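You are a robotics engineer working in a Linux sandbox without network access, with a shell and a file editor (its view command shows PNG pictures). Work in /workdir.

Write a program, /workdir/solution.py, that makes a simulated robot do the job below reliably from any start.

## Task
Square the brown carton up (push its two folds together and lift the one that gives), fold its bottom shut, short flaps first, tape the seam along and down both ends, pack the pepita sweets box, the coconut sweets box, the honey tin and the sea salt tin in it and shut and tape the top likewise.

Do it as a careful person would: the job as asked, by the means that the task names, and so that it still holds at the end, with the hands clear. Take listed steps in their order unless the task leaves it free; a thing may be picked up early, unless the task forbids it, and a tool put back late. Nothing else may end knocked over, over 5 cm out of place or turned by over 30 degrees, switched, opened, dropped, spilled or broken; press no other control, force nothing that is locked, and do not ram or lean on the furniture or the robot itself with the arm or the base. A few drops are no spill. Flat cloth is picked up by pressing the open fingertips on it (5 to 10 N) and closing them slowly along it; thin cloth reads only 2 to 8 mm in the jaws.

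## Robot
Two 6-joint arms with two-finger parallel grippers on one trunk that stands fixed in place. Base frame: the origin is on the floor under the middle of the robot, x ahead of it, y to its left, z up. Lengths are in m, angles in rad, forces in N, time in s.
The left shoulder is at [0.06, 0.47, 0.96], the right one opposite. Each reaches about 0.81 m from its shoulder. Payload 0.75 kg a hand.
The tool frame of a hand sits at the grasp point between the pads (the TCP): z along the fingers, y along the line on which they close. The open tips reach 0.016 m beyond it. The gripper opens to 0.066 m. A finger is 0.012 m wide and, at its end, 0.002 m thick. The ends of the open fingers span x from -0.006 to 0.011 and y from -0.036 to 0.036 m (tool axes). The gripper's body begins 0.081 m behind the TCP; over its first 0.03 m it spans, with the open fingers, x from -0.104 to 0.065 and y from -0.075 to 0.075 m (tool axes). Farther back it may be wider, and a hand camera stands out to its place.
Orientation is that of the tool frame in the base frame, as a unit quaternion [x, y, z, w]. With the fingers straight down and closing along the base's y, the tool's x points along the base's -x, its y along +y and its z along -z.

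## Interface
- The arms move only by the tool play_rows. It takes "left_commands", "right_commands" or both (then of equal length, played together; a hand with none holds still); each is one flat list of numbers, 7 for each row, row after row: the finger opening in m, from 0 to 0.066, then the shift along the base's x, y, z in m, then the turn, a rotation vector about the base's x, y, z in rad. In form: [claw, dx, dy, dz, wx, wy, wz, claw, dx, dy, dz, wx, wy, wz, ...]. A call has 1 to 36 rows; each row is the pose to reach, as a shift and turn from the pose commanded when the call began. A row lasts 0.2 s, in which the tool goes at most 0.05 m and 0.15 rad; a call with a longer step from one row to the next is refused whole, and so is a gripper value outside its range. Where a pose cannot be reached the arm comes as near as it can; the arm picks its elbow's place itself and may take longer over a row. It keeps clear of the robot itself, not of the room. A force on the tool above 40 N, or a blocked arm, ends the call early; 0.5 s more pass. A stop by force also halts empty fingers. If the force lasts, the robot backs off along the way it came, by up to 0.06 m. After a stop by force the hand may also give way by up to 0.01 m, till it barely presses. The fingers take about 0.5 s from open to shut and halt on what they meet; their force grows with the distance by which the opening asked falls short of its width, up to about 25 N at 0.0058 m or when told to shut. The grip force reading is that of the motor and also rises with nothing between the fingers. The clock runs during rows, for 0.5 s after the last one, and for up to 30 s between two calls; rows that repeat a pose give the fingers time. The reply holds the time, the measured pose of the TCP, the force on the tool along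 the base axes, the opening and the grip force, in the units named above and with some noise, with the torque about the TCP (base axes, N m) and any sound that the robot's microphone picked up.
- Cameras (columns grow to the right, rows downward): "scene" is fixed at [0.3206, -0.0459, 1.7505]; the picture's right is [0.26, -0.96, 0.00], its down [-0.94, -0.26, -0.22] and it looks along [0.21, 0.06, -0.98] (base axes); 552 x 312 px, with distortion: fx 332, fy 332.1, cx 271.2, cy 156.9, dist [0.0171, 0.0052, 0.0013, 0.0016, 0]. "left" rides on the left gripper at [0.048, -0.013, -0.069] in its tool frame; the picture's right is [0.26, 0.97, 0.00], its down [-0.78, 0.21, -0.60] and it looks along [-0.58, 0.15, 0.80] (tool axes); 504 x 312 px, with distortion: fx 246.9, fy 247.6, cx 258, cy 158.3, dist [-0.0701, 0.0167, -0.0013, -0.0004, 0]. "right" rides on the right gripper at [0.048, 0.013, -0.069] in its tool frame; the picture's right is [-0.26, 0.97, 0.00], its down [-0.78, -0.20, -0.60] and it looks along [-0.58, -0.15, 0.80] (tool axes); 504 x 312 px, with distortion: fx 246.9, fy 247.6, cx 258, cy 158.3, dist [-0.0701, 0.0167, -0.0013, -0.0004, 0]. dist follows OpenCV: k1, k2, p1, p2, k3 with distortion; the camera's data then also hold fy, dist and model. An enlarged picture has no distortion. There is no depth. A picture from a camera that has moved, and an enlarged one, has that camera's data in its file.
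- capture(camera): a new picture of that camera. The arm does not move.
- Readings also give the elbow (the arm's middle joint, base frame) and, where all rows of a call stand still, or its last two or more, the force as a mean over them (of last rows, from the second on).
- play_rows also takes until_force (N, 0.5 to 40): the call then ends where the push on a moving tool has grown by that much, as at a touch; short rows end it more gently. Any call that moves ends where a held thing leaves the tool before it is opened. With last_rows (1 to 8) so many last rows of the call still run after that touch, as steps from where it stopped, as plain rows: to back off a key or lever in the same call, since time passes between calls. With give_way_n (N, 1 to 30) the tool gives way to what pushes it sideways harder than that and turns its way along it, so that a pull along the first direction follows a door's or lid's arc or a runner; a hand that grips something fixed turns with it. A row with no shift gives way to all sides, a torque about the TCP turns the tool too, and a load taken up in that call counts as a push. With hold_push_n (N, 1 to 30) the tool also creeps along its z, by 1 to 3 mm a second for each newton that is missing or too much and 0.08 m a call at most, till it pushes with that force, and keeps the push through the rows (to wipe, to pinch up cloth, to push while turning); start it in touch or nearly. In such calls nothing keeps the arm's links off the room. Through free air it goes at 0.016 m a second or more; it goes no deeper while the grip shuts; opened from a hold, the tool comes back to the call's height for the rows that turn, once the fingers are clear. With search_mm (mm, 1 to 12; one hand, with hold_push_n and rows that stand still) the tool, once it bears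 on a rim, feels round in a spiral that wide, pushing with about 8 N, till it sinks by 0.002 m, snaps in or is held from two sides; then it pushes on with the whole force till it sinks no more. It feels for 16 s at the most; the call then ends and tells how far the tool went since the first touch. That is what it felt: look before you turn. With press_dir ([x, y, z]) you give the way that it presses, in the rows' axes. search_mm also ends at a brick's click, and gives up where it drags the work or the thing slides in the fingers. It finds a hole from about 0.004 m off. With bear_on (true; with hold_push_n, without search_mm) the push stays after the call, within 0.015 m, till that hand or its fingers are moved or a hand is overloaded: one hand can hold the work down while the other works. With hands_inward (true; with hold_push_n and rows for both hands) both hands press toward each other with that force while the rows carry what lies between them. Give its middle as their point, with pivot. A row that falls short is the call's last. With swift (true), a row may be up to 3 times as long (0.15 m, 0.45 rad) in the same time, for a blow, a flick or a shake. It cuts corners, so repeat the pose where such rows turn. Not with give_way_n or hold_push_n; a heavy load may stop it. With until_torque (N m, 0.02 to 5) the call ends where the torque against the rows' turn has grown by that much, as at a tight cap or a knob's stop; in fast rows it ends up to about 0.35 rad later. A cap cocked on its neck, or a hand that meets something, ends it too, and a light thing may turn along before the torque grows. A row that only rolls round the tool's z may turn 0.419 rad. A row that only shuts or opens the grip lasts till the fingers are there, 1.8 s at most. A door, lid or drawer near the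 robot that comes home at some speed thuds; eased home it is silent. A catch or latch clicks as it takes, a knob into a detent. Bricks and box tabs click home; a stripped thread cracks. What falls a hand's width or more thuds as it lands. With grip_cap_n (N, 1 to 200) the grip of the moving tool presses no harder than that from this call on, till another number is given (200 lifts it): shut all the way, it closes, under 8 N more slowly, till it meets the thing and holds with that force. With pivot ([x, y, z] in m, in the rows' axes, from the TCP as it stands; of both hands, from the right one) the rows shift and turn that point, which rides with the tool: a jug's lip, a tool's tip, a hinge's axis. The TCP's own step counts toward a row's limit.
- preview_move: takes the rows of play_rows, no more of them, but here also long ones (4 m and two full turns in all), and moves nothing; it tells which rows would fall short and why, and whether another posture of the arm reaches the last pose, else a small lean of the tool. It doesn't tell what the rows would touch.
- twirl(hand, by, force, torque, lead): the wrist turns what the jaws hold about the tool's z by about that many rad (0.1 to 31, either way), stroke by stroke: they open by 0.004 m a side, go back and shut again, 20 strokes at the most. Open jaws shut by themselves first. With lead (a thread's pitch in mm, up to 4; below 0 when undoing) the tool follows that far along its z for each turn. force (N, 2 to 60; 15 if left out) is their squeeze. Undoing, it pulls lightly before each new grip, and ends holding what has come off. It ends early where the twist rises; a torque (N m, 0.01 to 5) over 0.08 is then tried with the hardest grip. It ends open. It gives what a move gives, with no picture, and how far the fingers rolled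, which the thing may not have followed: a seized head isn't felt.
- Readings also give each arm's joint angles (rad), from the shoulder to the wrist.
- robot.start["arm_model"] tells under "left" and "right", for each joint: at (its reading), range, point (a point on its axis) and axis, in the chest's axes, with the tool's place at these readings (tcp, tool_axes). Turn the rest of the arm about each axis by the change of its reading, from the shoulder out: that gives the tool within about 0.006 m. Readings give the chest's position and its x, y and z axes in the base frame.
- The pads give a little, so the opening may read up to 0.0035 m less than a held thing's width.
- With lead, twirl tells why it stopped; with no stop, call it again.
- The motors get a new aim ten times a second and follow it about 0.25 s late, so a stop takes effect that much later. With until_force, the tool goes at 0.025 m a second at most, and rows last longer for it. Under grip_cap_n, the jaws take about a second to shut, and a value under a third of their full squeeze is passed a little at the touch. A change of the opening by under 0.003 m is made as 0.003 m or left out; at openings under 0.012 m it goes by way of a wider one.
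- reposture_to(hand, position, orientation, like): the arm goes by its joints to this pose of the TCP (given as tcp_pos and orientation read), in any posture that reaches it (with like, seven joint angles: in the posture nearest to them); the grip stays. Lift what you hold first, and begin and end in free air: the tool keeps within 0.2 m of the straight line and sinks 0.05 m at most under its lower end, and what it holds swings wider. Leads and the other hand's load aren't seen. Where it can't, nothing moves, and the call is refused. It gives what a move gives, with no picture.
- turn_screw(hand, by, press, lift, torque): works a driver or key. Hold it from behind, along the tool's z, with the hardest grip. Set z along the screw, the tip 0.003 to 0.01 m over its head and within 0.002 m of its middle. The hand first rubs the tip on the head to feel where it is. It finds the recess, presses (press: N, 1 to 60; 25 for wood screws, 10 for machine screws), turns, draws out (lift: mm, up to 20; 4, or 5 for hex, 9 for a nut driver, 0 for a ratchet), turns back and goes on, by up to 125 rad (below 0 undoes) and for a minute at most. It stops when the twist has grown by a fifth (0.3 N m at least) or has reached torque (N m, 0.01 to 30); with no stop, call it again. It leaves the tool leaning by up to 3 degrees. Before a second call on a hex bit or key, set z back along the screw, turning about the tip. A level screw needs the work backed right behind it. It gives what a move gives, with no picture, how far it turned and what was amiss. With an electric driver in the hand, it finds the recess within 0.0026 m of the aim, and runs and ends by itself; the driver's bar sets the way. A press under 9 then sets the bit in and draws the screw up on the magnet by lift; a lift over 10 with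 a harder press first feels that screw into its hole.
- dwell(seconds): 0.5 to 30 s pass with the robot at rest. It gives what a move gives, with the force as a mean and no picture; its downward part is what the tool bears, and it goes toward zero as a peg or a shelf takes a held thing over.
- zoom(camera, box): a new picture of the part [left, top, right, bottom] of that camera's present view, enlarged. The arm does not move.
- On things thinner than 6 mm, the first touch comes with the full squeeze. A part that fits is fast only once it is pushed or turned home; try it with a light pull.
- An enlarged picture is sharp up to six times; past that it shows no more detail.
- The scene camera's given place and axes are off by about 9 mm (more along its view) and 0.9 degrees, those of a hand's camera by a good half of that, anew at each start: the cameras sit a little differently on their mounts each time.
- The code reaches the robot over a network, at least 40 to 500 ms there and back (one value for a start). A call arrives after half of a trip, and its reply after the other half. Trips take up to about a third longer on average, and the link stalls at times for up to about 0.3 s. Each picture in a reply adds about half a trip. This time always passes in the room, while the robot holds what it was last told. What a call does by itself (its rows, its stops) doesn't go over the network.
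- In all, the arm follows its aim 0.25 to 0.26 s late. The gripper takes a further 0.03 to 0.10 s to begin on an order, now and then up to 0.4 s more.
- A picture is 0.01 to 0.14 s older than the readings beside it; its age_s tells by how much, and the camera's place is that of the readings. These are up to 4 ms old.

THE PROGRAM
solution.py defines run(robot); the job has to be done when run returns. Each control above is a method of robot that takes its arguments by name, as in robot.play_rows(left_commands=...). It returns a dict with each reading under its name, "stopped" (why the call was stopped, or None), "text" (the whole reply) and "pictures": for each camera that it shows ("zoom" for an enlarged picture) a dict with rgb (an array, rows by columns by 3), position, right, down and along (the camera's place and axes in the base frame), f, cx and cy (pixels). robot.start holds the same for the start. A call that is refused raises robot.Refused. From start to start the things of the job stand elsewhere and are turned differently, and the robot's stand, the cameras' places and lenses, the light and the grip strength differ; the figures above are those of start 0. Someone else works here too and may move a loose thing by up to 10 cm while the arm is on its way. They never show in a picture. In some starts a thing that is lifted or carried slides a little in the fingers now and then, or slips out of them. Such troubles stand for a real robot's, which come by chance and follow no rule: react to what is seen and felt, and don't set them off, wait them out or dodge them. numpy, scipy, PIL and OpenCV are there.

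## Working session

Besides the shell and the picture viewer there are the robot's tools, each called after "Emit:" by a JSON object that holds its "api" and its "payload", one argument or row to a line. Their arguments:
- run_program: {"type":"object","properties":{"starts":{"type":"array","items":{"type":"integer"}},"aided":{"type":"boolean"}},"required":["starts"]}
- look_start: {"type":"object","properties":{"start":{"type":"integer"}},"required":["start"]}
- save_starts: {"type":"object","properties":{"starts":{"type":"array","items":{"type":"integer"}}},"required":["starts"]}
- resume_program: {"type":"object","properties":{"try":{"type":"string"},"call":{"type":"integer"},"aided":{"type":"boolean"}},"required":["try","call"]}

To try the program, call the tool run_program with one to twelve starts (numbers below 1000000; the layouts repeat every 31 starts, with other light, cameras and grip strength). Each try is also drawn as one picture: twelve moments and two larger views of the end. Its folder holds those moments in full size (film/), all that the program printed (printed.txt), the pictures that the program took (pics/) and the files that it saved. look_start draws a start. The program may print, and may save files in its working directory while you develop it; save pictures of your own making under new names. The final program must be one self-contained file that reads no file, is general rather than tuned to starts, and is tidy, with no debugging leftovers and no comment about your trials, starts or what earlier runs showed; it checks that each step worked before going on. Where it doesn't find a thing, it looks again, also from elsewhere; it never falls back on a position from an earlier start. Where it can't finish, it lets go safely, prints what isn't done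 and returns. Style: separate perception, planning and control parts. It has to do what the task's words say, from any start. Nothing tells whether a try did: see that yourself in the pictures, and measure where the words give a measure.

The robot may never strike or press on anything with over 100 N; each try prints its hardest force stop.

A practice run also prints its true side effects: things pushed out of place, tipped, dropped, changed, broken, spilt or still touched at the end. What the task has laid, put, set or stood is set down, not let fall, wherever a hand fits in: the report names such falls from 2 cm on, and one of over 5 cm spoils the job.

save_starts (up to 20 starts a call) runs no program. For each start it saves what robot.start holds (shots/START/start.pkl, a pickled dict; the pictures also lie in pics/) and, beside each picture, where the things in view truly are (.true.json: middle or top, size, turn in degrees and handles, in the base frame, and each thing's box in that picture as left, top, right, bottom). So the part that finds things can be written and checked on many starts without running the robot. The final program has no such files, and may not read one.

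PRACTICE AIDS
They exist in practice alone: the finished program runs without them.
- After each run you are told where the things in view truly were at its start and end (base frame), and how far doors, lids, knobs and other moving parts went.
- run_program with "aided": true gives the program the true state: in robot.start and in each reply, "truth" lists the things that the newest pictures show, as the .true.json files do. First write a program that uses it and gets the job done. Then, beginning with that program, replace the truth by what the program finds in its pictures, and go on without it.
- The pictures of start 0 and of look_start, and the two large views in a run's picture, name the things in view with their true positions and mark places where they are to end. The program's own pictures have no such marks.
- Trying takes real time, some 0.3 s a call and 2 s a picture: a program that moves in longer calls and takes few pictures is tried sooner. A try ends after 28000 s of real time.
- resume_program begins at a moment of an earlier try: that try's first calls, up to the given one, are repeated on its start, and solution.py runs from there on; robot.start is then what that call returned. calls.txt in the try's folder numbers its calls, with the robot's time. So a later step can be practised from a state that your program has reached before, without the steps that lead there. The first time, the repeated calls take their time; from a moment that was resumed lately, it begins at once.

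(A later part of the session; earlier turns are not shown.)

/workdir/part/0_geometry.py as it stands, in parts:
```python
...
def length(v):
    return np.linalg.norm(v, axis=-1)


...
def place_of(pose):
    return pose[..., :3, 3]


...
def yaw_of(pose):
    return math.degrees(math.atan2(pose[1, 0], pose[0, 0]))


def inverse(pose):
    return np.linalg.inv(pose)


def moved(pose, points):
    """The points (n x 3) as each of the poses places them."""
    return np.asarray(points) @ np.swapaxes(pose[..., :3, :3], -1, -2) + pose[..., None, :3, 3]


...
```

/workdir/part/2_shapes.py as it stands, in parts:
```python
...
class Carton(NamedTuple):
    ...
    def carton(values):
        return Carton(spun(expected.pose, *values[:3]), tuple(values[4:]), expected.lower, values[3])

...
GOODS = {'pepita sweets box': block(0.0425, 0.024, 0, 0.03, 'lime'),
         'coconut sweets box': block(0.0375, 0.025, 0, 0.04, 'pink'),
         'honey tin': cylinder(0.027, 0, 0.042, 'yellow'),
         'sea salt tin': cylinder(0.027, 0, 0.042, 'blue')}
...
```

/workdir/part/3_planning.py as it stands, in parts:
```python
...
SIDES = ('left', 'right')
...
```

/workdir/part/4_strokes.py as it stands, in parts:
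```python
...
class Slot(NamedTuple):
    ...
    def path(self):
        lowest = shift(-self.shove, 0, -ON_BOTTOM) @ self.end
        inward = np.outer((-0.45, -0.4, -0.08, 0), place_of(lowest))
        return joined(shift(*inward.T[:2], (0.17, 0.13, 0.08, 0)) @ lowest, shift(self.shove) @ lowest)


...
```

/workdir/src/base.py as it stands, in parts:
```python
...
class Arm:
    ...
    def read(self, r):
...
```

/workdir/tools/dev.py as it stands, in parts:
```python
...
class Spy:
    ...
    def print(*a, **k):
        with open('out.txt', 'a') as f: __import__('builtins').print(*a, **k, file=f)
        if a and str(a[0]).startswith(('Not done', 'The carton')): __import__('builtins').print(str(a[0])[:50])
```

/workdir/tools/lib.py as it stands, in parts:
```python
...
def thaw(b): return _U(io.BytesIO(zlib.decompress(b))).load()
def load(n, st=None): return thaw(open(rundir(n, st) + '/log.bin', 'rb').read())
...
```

```bash
cd /workdir; cat part/2_shapes.py
```

```text
# ======================================================================================================
# Perception: the things' shapes, and finding them in pictures
# ======================================================================================================

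class Solid:
    """A convex prism of one colour. A shape is a list of solids, each with its pose."""

    def __init__(self, outline, low, high, colour=None):
        self.colour = colour
        ring = np.c_[outline, np.zeros(len(outline))]
        ahead = np.roll(ring, -1, 0)
        sides = unit(np.cross(ahead - ring, Z))
        self.normals = np.vstack([sides, Z, -Z])
        self.reaches = np.r_[(sides * ring).sum(1), high, -low]
        self.corners = np.vstack([ring + low * Z, ring + high * Z])
        edges = [(a + z * Z, b + z * Z, side, cap) for z, cap in ((low, -Z), (high, Z))
                 for a, b, side in zip(ring, ahead, sides)]
        edges += zip(ring + low * Z, ring + high * Z, sides, np.roll(sides, 1, 0))
        spacing = length(np.ptp(self.corners, axis=0)) / 50 + 0.004
        self.edges = np.array([(a + (b - a) * part, unit(b - a), one, other) for a, b, one, other in edges
                               for part in np.linspace(0, 1, int(length(b - a) / spacing) + 3)[1:-1]])
        middle = ring.mean(0)
        rim = np.vstack([ring, (ring + ahead) / 2])[::max(1, len(ring) // 4)] - middle
        self.top = np.vstack([middle + rim * part + high * Z for part in (0.45, 0.85)])

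    def entry(self, pose, eye, points):
        """At what part of its length each ray from the eye to a point enters the solid; infinite if never."""
        start, rays = moved(inverse(pose), [eye])[0], (points - eye) @ inverse(pose)[:3, :3].T
        rates = rays @ self.normals.T + 1e-12
        parts = (self.reaches - self.normals @ start) / rates
        enter, leave = np.where(rates < 0, parts, 0).max(1), np.where(rates > 0, parts, np.inf).min(1)
        return np.where(enter < leave, enter, np.inf)


def block(half_x, half_y, low, high, colour=None):
    return Solid([(half_x, half_y), (-half_x, half_y), (-half_x, -half_y), (half_x, -half_y)], low, high, colour)


def cylinder(radius, low, high, colour):
    angles = np.radians(np.arange(0, 360, 15))
    return Solid(1.004 * radius * np.c_[np.cos(angles), np.sin(angles)], low, high, colour)


def placed(shape, pose):
    return [(solid, pose @ own) for solid, own in shape]


def upright(x, y, z, yaw):
    return shift(x, y, z) @ about_z(yaw)


def spotted(shape, poses, views):
    """For each of many poses, how well the tops of the shape's solids have their colours there."""
    votes, counts = np.zeros(len(poses)), np.zeros(len(poses))
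    for solid, own in shape:
        cells, cell = np.unique(np.round(moved(poses @ own, solid.top) / 0.004).astype(int) @ [1, 1024, 1024 ** 2],
                                return_inverse=True)
        points = (((cells[:, None] + 512 * 1025) // [1, 1024, 1024 ** 2]) % 1024 - [512, 512, 0]) * 0.004
        seen = np.array([view.sees(points) for view in views])
        pixels = [np.clip(np.round(view.pixels(points)), 0, view.size - 1).astype(int).T for view in views]
        match = np.array([view.colour(solid.colour)[v, u] for view, (u, v) in zip(views, pixels)])
        votes += (seen * match).sum(0)[cell].reshape(len(poses), -1).mean(1)
        counts += seen.sum(0)[cell].reshape(len(poses), -1).mean(1)
    return votes / (counts + 0.25 * len(shape))


STEPS = np.linspace(-1, 1, 61)


def edge_evidence(shape, view, reach):
    """Look across each visible edge of the shape, as far as `reach`, for a step in the picture.

    Gives the edge points' numbers, the directions looked along and how edge-like the picture is at STEPS.
    """
    owner = np.concatenate([[i] * len(solid.edges) for i, (solid, _) in enumerate(shape)])
    points = np.vstack([moved(pose, solid.edges[:, 0]) for solid, pose in shape])
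    tangent, one, other = np.vstack([solid.edges[:, 1:] @ pose[:3, :3].T for solid, pose in shape]).swapaxes(0, 1)
    rays = unit(points - view.eye)
    fronts = ((one * rays).sum(1) < 0).astype(int) + ((other * rays).sum(1) < 0)
    across = unit(np.cross(tangent, rays))
    across *= np.sign((across * (one + other)).sum(1))[:, None]
    entries = np.array([solid.entry(pose, view.eye, points + 0.0008 * across) for solid, pose in shape])
    entries[owner, np.arange(len(owner))] = np.inf
    used = np.flatnonzero(((fronts == 1) | (fronts == 2) & ((one * other).sum(1) < 0.5)) & (entries.min(0) > 0.997)
                          & view.sees(points) & (np.abs((tangent * rays).sum(1)) < 0.95))
    if not len(used):
        return used, np.zeros((0, 3)), np.zeros((0, len(STEPS)))
    colours = np.array([solid.colour for solid, _ in shape])
    backed = (np.isfinite(entries) & (colours[:, None] == colours[owner])).any(0) | (fronts == 2)
    line = points[used, None] + across[used, None] * reach * STEPS[:, None]
    pixels = view.pixels(line)
    out = unit(pixels[:, -1:] - pixels[:, :1])
    rises = sum(sampled(view.smooth, pixels + out + k * out[..., ::-1] * [1, -1]) ** 0.5
                - sampled(view.smooth, pixels - out + k * out[..., ::-1] * [1, -1]) ** 0.5 for k in (-2, 0, 2))
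    contrast = (length(rises) / 3) ** 2
    inside, outside = np.zeros((2,) + contrast.shape)
    for colour in set(colours[owner[used]]):
        rows = colours[owner[used]] == colour
        inside[rows], outside[rows] = (sampled(view.colour(colour), (pixels + k * out)[rows]) for k in (-2.5, 2.5))
    likely = np.where(backed[used, None], 0.5 * np.maximum(inside, outside), (0.05 + inside) * (1 - 0.8 * outside))
    likely *= view.sees(line[:, ::10].reshape(-1, 3)).reshape(len(used), -1)[:, (np.arange(len(STEPS)) + 5) // 10]
    peak = cv2.dilate(contrast, np.ones((1, 1 + 2 * round(0.045 / reach))))
    return used, across[used], likely * contrast / (peak + 0.035 ** 2)


def fitted(model, guess, spread, views, reaches=(0.024, 0.012, 0.006)):
    """Adjust the numbers of model(numbers), a shape, till its edges lie on those in the pictures.

    Gives the numbers, their doubts, and for each solid the sum of its edges' evidence and their count.
    """
    def edge_points(values):
        return np.vstack([moved(pose, solid.edges[:, 0]) for solid, pose in model(values)])

    guess, spread = vec(*guess), vec(*spread)
    scaled = np.zeros(len(guess))
    for reach in reaches:
        numbers = guess + scaled * spread
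        shape, points = model(numbers), edge_points(numbers)
        rates = np.stack([edge_points(numbers + step) - points for step in np.diag(spread) * 1e-3], -1) * 1e3
        used, across, evidence = map(np.concatenate, zip(*(edge_evidence(shape, view, reach) for view in views)))
        rates = np.einsum('ni,nik->nk', across, rates[used]) / reach
        change = np.zeros(len(guess))
        for width in np.geomspace(0.45, 0.17, 10):
            now = rates @ change
            near = evidence * np.exp(-0.5 * ((STEPS - now[:, None]) / width) ** 2)
            mass = near.sum(1)
            weights = mass / (mass + 0.02 / reach) / (4 * width) ** 2
            firmness = (rates.T * weights) @ rates + np.eye(len(guess))
            change = np.linalg.solve(firmness, rates.T @ (weights * (near @ STEPS) / (mass + 1e-9)) - scaled)
        scaled = scaled + change
    owner = np.concatenate([[i] * len(solid.edges) for i, (solid, _) in enumerate(shape)])[used]
    support = np.c_[np.bincount(owner, near.max(1, initial=0), len(shape)), np.bincount(owner, None, len(shape))]
    return guess + scaled * spread, spread * np.sqrt(np.diag(np.linalg.inv(firmness))), support


def located(shape, views, around, radius, yaws, step=0.01, height_doubt=1e-4):
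    """Search for an upright thing near a point. Gives its pose and how well it matches, from 0 to 1."""
    offsets = np.arange(-round(radius / step), round(radius / step) + 1) * step
    tries = np.array(list(itertools.product(offsets, offsets, [0], yaws))) + np.r_[around, 0]
    votes = spotted(shape, upright(*tries.T), views)
    found, enough = [], 0.75 * votes.max()
    while not found or len(found) < 4 and votes.max() > enough:
        start = tries[votes.argmax()]
        votes[length((tries - start) / [0.03, 0.03, 1, 35]) < 1] = 0
        numbers, _, support = fitted(lambda values: placed(shape, upright(*values)), start,
                                     (0.015, 0.015, height_doubt, 12 if len(yaws) > 1 else 0.01), views)
        edges = support[:, 0].sum() / (support[:, 1].sum() + 10)
        found.append((upright(*numbers), math.sqrt(edges * spotted(shape, upright(*numbers)[None], views)[0])))
    return max(found, key=lambda pose_and_match: pose_and_match[1])


def displacement(shape, views):
    """By how much a placed shape is seen to be shifted, and how well it matches there. What is hidden matches."""
    def fit(start):
        offset, _, support = fitted(lambda values: placed(shape, shift(*values)), start, (0.015, 0.015), views)
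        return offset, (support[:, 0].sum() + 3) / (support[:, 1].sum() + 10)

    tries = np.array(list(itertools.product(np.linspace(-0.1, 0.1, 15), repeat=2)))
    here, elsewhere = fit((0, 0)), fit(tries[spotted(shape, shift(*tries.T), views).argmax()])
    return elsewhere if elsewhere[1] > 1.3 * here[1] and here[1] < 0.28 else here


# The carton's frame lies at its middle: x along the seam, y across it, z toward the end that is worked on.
HALF_LONG, HALF_WIDE, HALF_HIGH, CARD, FLAP = 0.102, 0.072, 0.0505, 0.0035, 0.07
FAR, LEFT, NEAR, RIGHT = range(4)
HINGES = [about_z(90 * i) @ (shift(HALF_WIDE, 0, HALF_HIGH) if i % 2 else shift(HALF_LONG, 0, HALF_HIGH - CARD))
          for i in range(4)]
WALLS = [block(CARD / 2, HALF_WIDE - 0.001, 2 * (CARD - HALF_HIGH), 0, 'card'),
         block(CARD / 2, HALF_LONG - 0.001, -2 * HALF_HIGH, 0, 'card')]
FLAPS = [block(CARD / 2, half - 0.0045, 0, FLAP, 'card') for half in (HALF_WIDE, HALF_LONG)]


class Carton(NamedTuple):
    """The opened carton: its pose, how far the flaps of its two ends are folded in, and how far it is off square."""

    pose: np.ndarray
    upper: tuple = (0, 0, 0, 0)
    lower: tuple = (0, 0, 0, 0)
    skew: float = 0.0

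    @property
    def shear(self):
        shear = np.eye(4)
        shear[:2, 1] = math.sin(math.radians(self.skew)), math.cos(math.radians(self.skew))
        return shear

    @property
    def shape(self):
        ends = (np.eye(4), self.upper), (about_x(180), self.lower)
        flaps = [(FLAPS[i % 2], end @ HINGES[i] @ about_y(-angles[i])) for end, angles in ends for i in range(4)]
        return placed(flaps + [(WALLS[i % 2], HINGES[i]) for i in range(4)], self.shear)


def spun(pose, dx, dy, yaw):
    """The pose shifted level and turned about the upright through its own origin."""
    return at(place_of(pose)) @ upright(dx, dy, 0, yaw) @ at(-place_of(pose)) @ pose


def measured_carton(expected, views, radius, table_front):
    """Fit the carton's place, turn, skew and upper flaps. Gives it and how well it matches, from 0 to 1."""
    def carton(values):
        return Carton(spun(expected.pose, *values[:3]), tuple(values[4:]), expected.lower, values[3])

    def model(values):
        return placed(carton(values).shape, carton(values).pose)

    offsets = np.linspace(-radius, radius, 17)
    tries = np.array(list(itertools.product(offsets, offsets, np.linspace(-400, 400, 9) * radius)))
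    tries = tries[expected.pose[0, 3] + tries[:, 0] > table_front]
    votes = spotted(expected.shape, spun(expected.pose, *tries.T), views)
    found = []
    for start in (np.zeros(3), tries[votes.argmax()]):
        values = np.r_[start, expected.skew, expected.upper]
        for reaches in ((0.035, 0.024), (0.024, 0.012, 0.006)):
            values, _, support = fitted(model, np.r_[values[:4], expected.upper], (0.02, 0.02, 10, 3) + (8,) * 4,
                                        views, reaches)
        found.append((carton(values), support[:, 0].sum() / (support[:, 1].sum() + 20)))
    return max(found, key=lambda carton_and_match: carton_and_match[1])


def bare_spots(carton, views):
    """At how many of the spots along the upper seam and down its ends the card is seen to bear no tape."""
    spots = [(vec(x, 0, HALF_HIGH + 0.002), Z) for x in np.linspace(-0.078, 0.078, 14)]
    spots += [(vec(end * (HALF_LONG + 0.002), 0, HALF_HIGH - down), end * X) for end in (1, -1) for down in (0.02, 0.03)]
    bare = 0
    for spot, outward in spots:
        points = moved(carton.pose @ carton.shear, spot + np.outer((-0.04, -0.011, 0.011, 0.04), Y))
        contrasts = []
        for view in views:
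            if view.sees(points).all() and unit(view.eye - points[1]) @ carton.pose[:3, :3] @ outward > 0.25:
                red, _, blue = np.log(sampled(view.smooth, view.pixels(points[None]))[0] + 0.02).T
                contrasts.append(np.abs((red - blue)[1:3] - (red - blue)[::3]).min())
        bare += bool(contrasts) and max(contrasts) < 0.15
    return bare


# The flat carton's frame lies on the table under its left fold, with x along the fold.
FLAT_WIDTH = 0.34
FLAT_CARTON = [(block(HALF_HIGH + FLAP, FLAT_WIDTH / 2, 0, 0.0075, 'card'),
                about_x(-0.9) @ shift(y=-FLAT_WIDTH / 2))]

# The tape gun's frame lies in its middle plane, with x along the handle and z along the roller.
GUN_HALF_THICK, ROLLER_RADIUS = 0.029, 0.012
ROLLER = shift(0.1415, -0.0505)
TAPE_GUN = [(cylinder(0.036, 0.02, 0.026, 'red'), shift(0.038, 0.0095)),
            (block(0.063, 0.0105, -0.016, 0.016, 'red'), shift(-0.086, -0.018)),
            (cylinder(ROLLER_RADIUS, -0.026, 0.026, 'black'), ROLLER),
            (cylinder(0.053, -0.024, 0.024, 'tape'), shift(0.038, 0.0095))]

IN_FINGERS = shift(-0.045, -0.018)


def given_way(swivel, tilt, *slide):
    """How the tape gun's pose changes as it gives in the fingers."""
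    return IN_FINGERS @ shift(*slide) @ about_y(swivel) @ about_z(tilt) @ inverse(IN_FINGERS)


def covered(row_sums, pixels):
    """The sum of an image over the pixels' convex hull, from the image's running sums along its rows."""
    hull = cv2.convexHull(pixels.astype(np.float32))
    sides = np.roll(hull, -1, 0) - hull
    return sampled(row_sums, hull + sides * np.linspace(0.0125, 0.9875, 40)[:, None]).mean(1) @ sides[:, 0, 1]


def gun_give(view, gun):
    """The numbers for given_way that put the held tape gun's handle and roll on their colours in the picture."""
    red, tape, hand = map(view.colour, ('red', 'tape', 'black'))
    scores = red - 0.5 + 0.35 * hand * (1 - red), 0.2 * (tape - 0.5 + 0.5 * np.maximum(hand, red) * (1 - tape))
    pixel_area = (1000 * length(place_of(gun) - view.eye) / view.focal[0]) ** 2
    row_sums = np.cumsum(np.float32(pixel_area) * np.array(scores), 2)
    row_sums[:, [0, -1]] = 0
    handle, roll = (moved(pose, solid.corners) for solid, pose in TAPE_GUN[1::2])
    handle[:, 0] = np.minimum(handle[:, 0], IN_FINGERS[0, 3] - 0.01)
    spread = vec(12, 2.5, 0.004, 0.002, 0.002)

    def misfit(scaled):
        pose = gun @ given_way(*scaled * spread)
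        return 8 * scaled @ scaled - sum(covered(sums, view.pixels(moved(pose, corners)))
                                         for sums, corners in zip(row_sums, (handle, roll)))

    start = min((vec(swivel, tilt, 0, 0, 0) / spread for swivel in range(-14, 35, 2) for tilt in (0, -4, -8)), key=misfit)
    best = minimize(misfit, start, method='Nelder-Mead', options={
        'initial_simplex': np.vstack([start, start + np.diag([0.15, 0.7, 0.7, 0.7, 0.7])]), 'xatol': 0.02, 'fatol': 0.3})
    return best.x * spread if best.fun < -100 else None


BOARD_HEIGHT = 0.008
BOARD = [(block(0.105, 0.1, 0, BOARD_HEIGHT, 'card'), np.eye(4))]
GOODS = {'pepita sweets box': block(0.0425, 0.024, 0, 0.03, 'lime'),
         'coconut sweets box': block(0.0375, 0.025, 0, 0.04, 'pink'),
         'honey tin': cylinder(0.027, 0, 0.042, 'yellow'),
         'sea salt tin': cylinder(0.027, 0, 0.042, 'blue')}


def yaws_of(name):
    return [0] if name.endswith('tin') else range(0, 180, 15)


NOMINAL_TABLE_Z = 0.73
PLATFORM = block(0.29, 0.7, 0.81, 0.833), shift(-0.11)


def table_extent(views, height):
    """The x of the table's front edge and the y of its right and left edges."""
    xs, ys = np.arange(0.15, 0.9, 0.005), np.arange(-1.05, 0.75, 0.01)
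    points = np.stack(np.broadcast_arrays(xs[:, None], ys, height), -1)
    seen = [view.sees(points.reshape(-1, 3)).reshape(len(xs), -1)
            & (sampled(view.smooth, view.pixels(points)).min(2) < 0.9) for view in views]
    votes = sum(mask * sampled(view.colour('table'), view.pixels(points)) for view, mask in zip(views, seen))
    top = cv2.morphologyEx((votes > 0.5 * sum(seen)).astype(np.uint8), cv2.MORPH_OPEN, np.ones((5, 3)))
    _, labels, stats, _ = cv2.connectedComponentsWithStats(top)
    if len(stats) < 2:
        raise Setback('the table is not to be seen')
    top = labels == 1 + stats[1:, cv2.CC_STAT_AREA].argmax()
    across = ys[top.sum(0) > 0.25 * top.sum(0).max()]
    return xs[top.sum(1) > 0.25 * top.sum(1).max()][0], across[0], across[-1]


def leaflet_extent(marks, table_point):
    """A box round the leaflet that leans back behind the work: its corners and its pose."""
    offsets = marks - table_point
    marks = marks[(offsets > (0.1, -0.45, 0.06)).all(1) & (offsets < (0.5, 0.45, 0.35)).all(1)]
    if len(marks) < 20:
        return [(0.17, -0.3, 0), (0.5, 0.3, 0.3)], at(table_point)
    terms, weights = np.c_[np.ones(len(marks)), marks[:, 2] - table_point[2]], np.ones(len(marks))
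    for _ in range(6):
        foot, lean = np.linalg.lstsq(terms * weights[:, None], marks[:, 0] * weights, rcond=None)[0]
        weights = 1 / (1 + ((terms @ (foot, lean) - marks[:, 0]) / 0.015) ** 2)
    right, left = np.percentile(marks[weights > 0.3, 1], (2, 98))
    pose = shift(foot, 0, table_point[2]) @ about_y(math.degrees(math.atan(lean)))
    return [(-0.005, right - 0.04, 0), (0.2, left + 0.04, 0.33)], pose
```

```bash
cd /workdir; cat > /tmp/a.py <<'E'
exec(open('/workdir/tools/lib.py').read())
log, marks = load(79, 1)
for n in (238, 288, 319):
    j = thaw(marks[n])[0]
    print(n, place_of(j.carton.pose), yaw_of(j.carton.pose), j.carton.upper, j.carton.skew, place_of(j.gun_home))
for e in log:
    if 315 <= e['n'] <= 322 and 'arms' in e:
        g, p, push, o = e['arms']['right']; print(e['n'], place_of(g), place_of(p), e.get('right_grip_width'), e.get('right_tcp_pos'), e.get('stopped'), e.get('right_joint angles'))
        print('   ', [(t['name'][:12], t['centre'], t['yaw'], t.get('handles')) for t in e.get('truth', []) if t['name'] in ('brown carton', 'red tape gun')])
E
python3 /tmp/a.py; sed -n 150,184p part/4_strokes.py
```

```text
238 [ 0.4686 -0.0841  0.8534] 1.3665411141932948 (np.float64(44.55262455571454), np.float64(0.09540662709968645), np.float64(86.64023411995714), np.float64(0.4992055593080497)) 1.526832028385917 [ 0.5549 -0.5708  0.7619]
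288 [ 0.4686 -0.0841  0.8534] 1.3665411141932948 (90, 90, np.float64(86.64023411995714), 90) 1.526832028385917 [ 0.5549 -0.5708  0.7619]
319 [ 0.4676 -0.0843  0.8534] 1.5461644153437002 (np.float64(89.61924668399607), np.float64(87.01110208765742), np.float64(86.44040010540131), np.float64(89.85458888420878)) 2.4441323023287005 [ 0.5549 -0.5708  0.7619]
315 [ 0.5162 -0.7032  0.7349] [ 0.5156 -0.7048  0.7344] 0.0199 [0.5252, -0.7028, 0.748] None [-0.445, 0.834, 0.0, 1.342, -0.063, 0.913, -0.67]
    [('brown carton', [0.471, -0.012, 0.851], -178.0, None), ('red tape gun', [0.564, -0.674, 0.759], 13.0, [[0.477, -0.712, 0.759]])]
316 [ 0.412  -0.5931  0.7349] [ 0.412  -0.5933  0.7336] 0.0197 [0.4204, -0.5919, 0.7481] None [-0.309, 0.511, 0.0, 2.018, -0.061, 0.571, 0.192]
    [('brown carton', [0.471, -0.012, 0.851], -178.0, None), ('red tape gun', [0.467, -0.598, 0.759], -29.0, [[0.377, -0.567, 0.76]])]
317 [ 0.5287 -0.678   0.9284] [ 0.5285 -0.6782  0.9306] 0.0197 [0.526, -0.6807, 0.911] None [-0.801, 0.901, 0.0, 1.197, 1.258, 1.717, 0.62]
    [('brown carton', [0.471, -0.012, 0.851], -178.0, None), ('red tape gun', [0.552, -0.719, 0.893], -40.0, [[0.51, -0.689, 0.972]])]
318 [ 0.484  -0.2069  1.1305] [ 0.4867 -0.2362  1.1209] 0.0167 [0.4854, -0.2394, 1.0976] None [0.073, 0.305, 0.0, 1.655, 1.527, 1.463, 0.939]
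    [('brown carton', [0.471, -0.012, 0.851], -178.0, None), ('red tape gun', [0.541, -0.278, 0.999], 3.0, [[0.5, -0.278, 1.085]])]
319 [ 0.484  -0.2069  1.1305] [ 0.4835 -0.205   1.1297] 0.0167 [0.4831, -0.209, 1.1063] None [0.145, 0.314, 0.0, 1.607, 1.534, 1.424, 0.986]
    [('brown carton', [0.471, -0.012, 0.851], -178.0, None), ('red tape gun', [0.538, -0.247, 1.007], 4.0, [[0.499, -0.248, 1.094]])]
320 [ 0.5001 -0.0564  1.1293] [ 0.5049 -0.0627  1.1281] 0.0164 [0.5022, -0.0661, 1.1061] None [0.435, 0.496, 0.0, 1.323, 1.602, 1.122, 1.019]
    [('brown carton', [0.471, -0.006, 0.851], -178.0, None), ('red tape gun', [0.558, -0.149, 1.02], -49.0, [[0.517, -0.119, 1.101]])]
321 [ 0.5001 -0.0564  1.1293] [ 0.5049 -0.0627  1.1281] None None None None
    [('brown carton', [0.471, -0.006, 0.851], -178.0, None), ('red tape gun', [0.558, -0.149, 1.02], -49.0, [[0.517, -0.119, 1.101]])]
322 [ 0.5003 -0.0395  1.131 ] [ 0.5175 -0.058   1.1339] 0.0162 [0.5145, -0.0575, 1.1072] None [0.435, 0.609, 0.0, 1.246, 1.791, 1.22, 0.883]
    [('brown carton', [0.463, 0.019, 0.851], -164.0, None), ('red tape gun', [0.577, -0.124, 1.014], -24.0, [[0.533, -0.109, 1.097]])]
def folding_left_long(yaw):
    """The left hand creases the left flap, lets it rise and presses it down again with its tips short of the seam."""
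    crease = folding(LEFT, LEFT_FOLD, 0.04, yaw, -90)
    return joined(crease, easing_off(crease), on_flap(LEFT, PRESSING, 0.053, 0.04) @ aimed(yaw, 35, -90))


def holding_shut(yaw):
    """The left hand's closed fingers lie across both long flaps, and later beside the seam to let the tape gun pass."""
    across, beside = shift(vec(-0.058, -0.02), vec(-0.015, 0.046), HALF_HIGH + 0.003) @ aimed(yaw - vec(0, 9), vec(28, 30))
    return joined(hovering([across], 0.02), raised(across, 0.02), hovering([beside], 0.02))


# The hand on the tape gun's handle, in the gun's frame. The deeper the grip, the more twist it bears.
ON_HANDLE = IN_FINGERS @ shift(z=-0.027) @ aimed(0, 90)
GUN_MASS, GUN_BALANCE = 0.5, moved(inverse(ON_HANDLE), [(0.02, -0.005, 0)])[0]
CARRIED_GUN = tuple((*moved(inverse(ON_HANDLE), [(x, y, 0)])[0], radius) for x, y, radius in (
    (0.038, 0.0095, 0.054), (0.135, -0.04, 0.024), (0.1, -0.03, 0.03), (-0.1, -0.018, 0.017), (-0.14, -0.018, 0.017)))


def hoisting(gun):
    """The lying tape gun's poses as it is rolled upright on its roller's end, so that it cannot droop."""
    roll = np.r_[0:85:7, 90]
    turns = about_x(roll) @ about_z(-np.interp(roll, (0, 40, 90), (0, 45, 70)))
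    foot = ROLLER @ shift(z=-GUN_HALF_THICK)
    lift = ROLLER_RADIUS * length(turns[:, :2, 2]) + 0.04 * (roll == 90)
    return gun @ foot @ shift(z=lift) @ turns @ inverse(foot)


def roller_at(x, z, pitch):
    """The tape gun's pose in the carton's frame, its roller at x along the seam and z over the shut face."""
    y = np.interp(x, (-0.11, -0.09), (0.004, 0))      # on the near wall the roller is forced to the right
    return shift(x, y, z + HALF_HIGH + 0.003) @ about_y(pitch) @ about_x(90) @ inverse(ROLLER)


# The legs of the tape gun's stroke, with the roller's places as for roller_at.
```

```bash
cd /workdir; cat > tools/slides.py <<'E'
#!/usr/bin/env python3
"""slides RUNMIN: jumps of held things in the hand"""
exec(open('/workdir/tools/lib.py').read())
for d in sorted(glob.glob('/workdir/runs/0*')):
    n = int(os.path.basename(d)[:3])
    if n < int(sys.argv[1]) or not os.path.exists(d + '/log.bin'): continue
    try: log = thaw(open(d + '/log.bin', 'rb').read())[0]
    except Exception as x: print(d, 'ERR', str(x)[:50]); continue
    last = {}; held = 0; out = []
    for e in log:
        if 'arms' not in e or 'right_grip_width' not in e: continue
        for side in SIDES:
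            g, p, push, o = e['arms'][side][:4]; w = e[side + '_grip_width']
            if o > 0.001 or w < 0.01:
                last = {k: v for k, v in last.items() if k[0] != side}; continue
            for t in e.get('truth', []):
                if t['name'] in GOODS or t['name'] == 'red tape gun':
                    r = moved(inverse(p), [t['centre']])[0]
                    k = (side, t['name'])
                    if k in last and length(r - last[k][0]) > 0.012:
                        out.append('  %d t%.0f %s %s %s->%s w %.4f->%.4f %s %s' % (e['n'], e['t'], side[0], t['name'][:8], (last[k][0] * 1e3).round().astype(int), (r * 1e3).round().astype(int), last[k][1], w, '>'.join(x.split(':')[0] for x in e['where'].split('>')[-3:]), (e.get('stopped') or '')[:60]))
                    if length(r) < (0.07 if 'gun' in t['name'] else 0.04) or k in last:
                        held += k not in last; last[k] = (r, w)
    print(os.path.basename(d), 'holds', held, *out[:5], sep='\n' if out else ' ')
E
python3 tools/slides.py 58 2>&1 | cut -c1-200 | tr '\n' '|' | sed 's/|holds|/ holds /g' | tr '|' '\n'
```

```text
058_start5 holds 0
059_start5 holds 0
060_start5 holds 0
061_start5 holds 1
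062_start5 holds 0
063_start5 holds 1
  329 t494 r red tape [-38  34 -14]->[-54  14 -14] w 0.0285->0.0221  
064_start5 holds 1
065_start5 holds 1
066_start5 holds 1
  355 t516 r red tape [-52  17 -17]->[-46  37 -17] w 0.0217->0.0285  
  356 t518 r red tape [-46  37 -17]->[-61  18 -16] w 0.0285->0.0217  
067_start5 holds 1
068_start18 holds 1
068_start2 holds 1
068_start9 holds 1
069_start9 holds 1
  350 t524 r red tape [-42  27 -33]->[-51  14 -33] w 0.0245->0.0195 lay_tape>fly>move 
070_start9 holds 1
  354 t528 r red tape [-43  28 -33]->[-54  14 -32] w 0.0254->0.0192 lay_tape>fly>move 
071_start9 holds 3
072_start9 holds 9
  665 t962 r coconut  [15 -4  3]->[ 50  -5 100] w 0.0493->0.0257 attempt>pack>move stopped in row 8 (right hand): the held thing left the tool;
  1133 t1602 r red tape [-52  18 -27]->[-54   7 -34] w 0.0195->0.0220 roll>press>move 
073_start9 holds 0
074_start9 holds 1
075_start12 holds 12
075_start18 holds 11
  335 t511 r red tape [-50  23 -23]->[-58  11 -20] w 0.0232->0.0191 line_up>fly>move 
  1147 t1700 r red tape [-51  24 -20]->[-57  11 -18] w 0.0235->0.0188 line_up>fly>move 
  1176 t1735 r red tape [-56  14  -2]->[-58  12 -15] w 0.0191->0.0188 line_up>fly>move 
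  1224 t1795 r red tape [-61  13 -10]->[-61  13 -23] w 0.0186->0.0183 line_up>fly>move 
  1236 t1810 r red tape [-62  14 -11]->[-63  14 -30] w 0.0188->0.0177 line_up>fly>move 
075_start3 holds 2
  464 t593 r red tape [-46  36 -27]->[-57  15 -27] w 0.0259->0.0211 cut>fly>move 
075_start7 holds 12
076_start3 holds 1
077_start3 holds 1
078_start1 holds 5
  338 t537 r red tape [-53  29 -20]->[-58  22 -10] w 0.0214->0.0192 line_up>fly>move 
  395 t619 r red tape [-65  22  -1]->[-60  24 -27] w 0.0188->0.0183 tape_seam>bear_gun>move 
  564 t836 r red tape [-54  12 -42]->[-57  19 -33] w 0.0211->0.0192 cut>fly>move 
  846 t1272 r red tape [-58  22 -11]->[-52  24 -24] w 0.0190->0.0190 tape_seam>bear_gun>move 
078_start14 holds 4
  371 t640 r red tape [-51  26 -19]->[-59  13 -19] w 0.0237->0.0195 line_up>fly>move 
078_start18 holds 6
  720 t1054 r red tape [-44   9 -33]->[-49   9 -22] w 0.0200->0.0200 tape_seam>bear_gun>move 
  738 t1076 r red tape [-51  17 -19]->[-54  10  -9] w 0.0215->0.0191 line_up>fly>move 
  741 t1081 r red tape [-54   9 -10]->[-49   9 -32] w 0.0191->0.0191 line_up>fly>move 
  844 t1233 r red tape [-50  18 -19]->[-54  10  -8] w 0.0215->0.0191 line_up>fly>move 
  851 t1255 r red tape [-53   8 -11]->[-45  13 -29] w 0.0191->0.0186 tape_seam>bear_gun>move 
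078_start3 holds 13
  312 t440 r red tape [-53  24 -31]->[-46  24 -21] w 0.0200->0.0200 tape_seam>bear_gun>move 
  427 t576 r red tape [-49  21 -18]->[-53  25 -30] w 0.0203->0.0197 tape_seam>bear_gun>move 
  486 t645 r red tape [-50  24 -30]->[-42  24 -21] w 0.0205->0.0205 tape_seam>bear_gun>move 
  554 t742 r red tape [-45  21 -20]->[-51  24 -30] w 0.0205->0.0205 tape_seam>bear_gun>move 
  1037 t1368 r red tape [-53  24 -30]->[-46  25 -18] w 0.0200->0.0200 tape_seam>bear_gun>move 
079_start1 holds 2
  318 t514 r red tape [-53  22 -19]->[-132   21  -42] w 0.0197->0.0167 tape_seam>bear_gun>move 
  320 t519 r red tape [-132   21  -43]->[-119   17  -87] w 0.0167->0.0164 line_up>fly>move 
079_start14 holds 12
079_start18 holds 11
079_start9 holds 12
  488 t716 r red tape [-42  25 -33]->[-49  15 -32] w 0.0236->0.0195 line_up>fly>move 
  1036 t1475 r red tape [-46  28 -27]->[-55  15 -27] w 0.0245->0.0195 line_up>fly>move 
```

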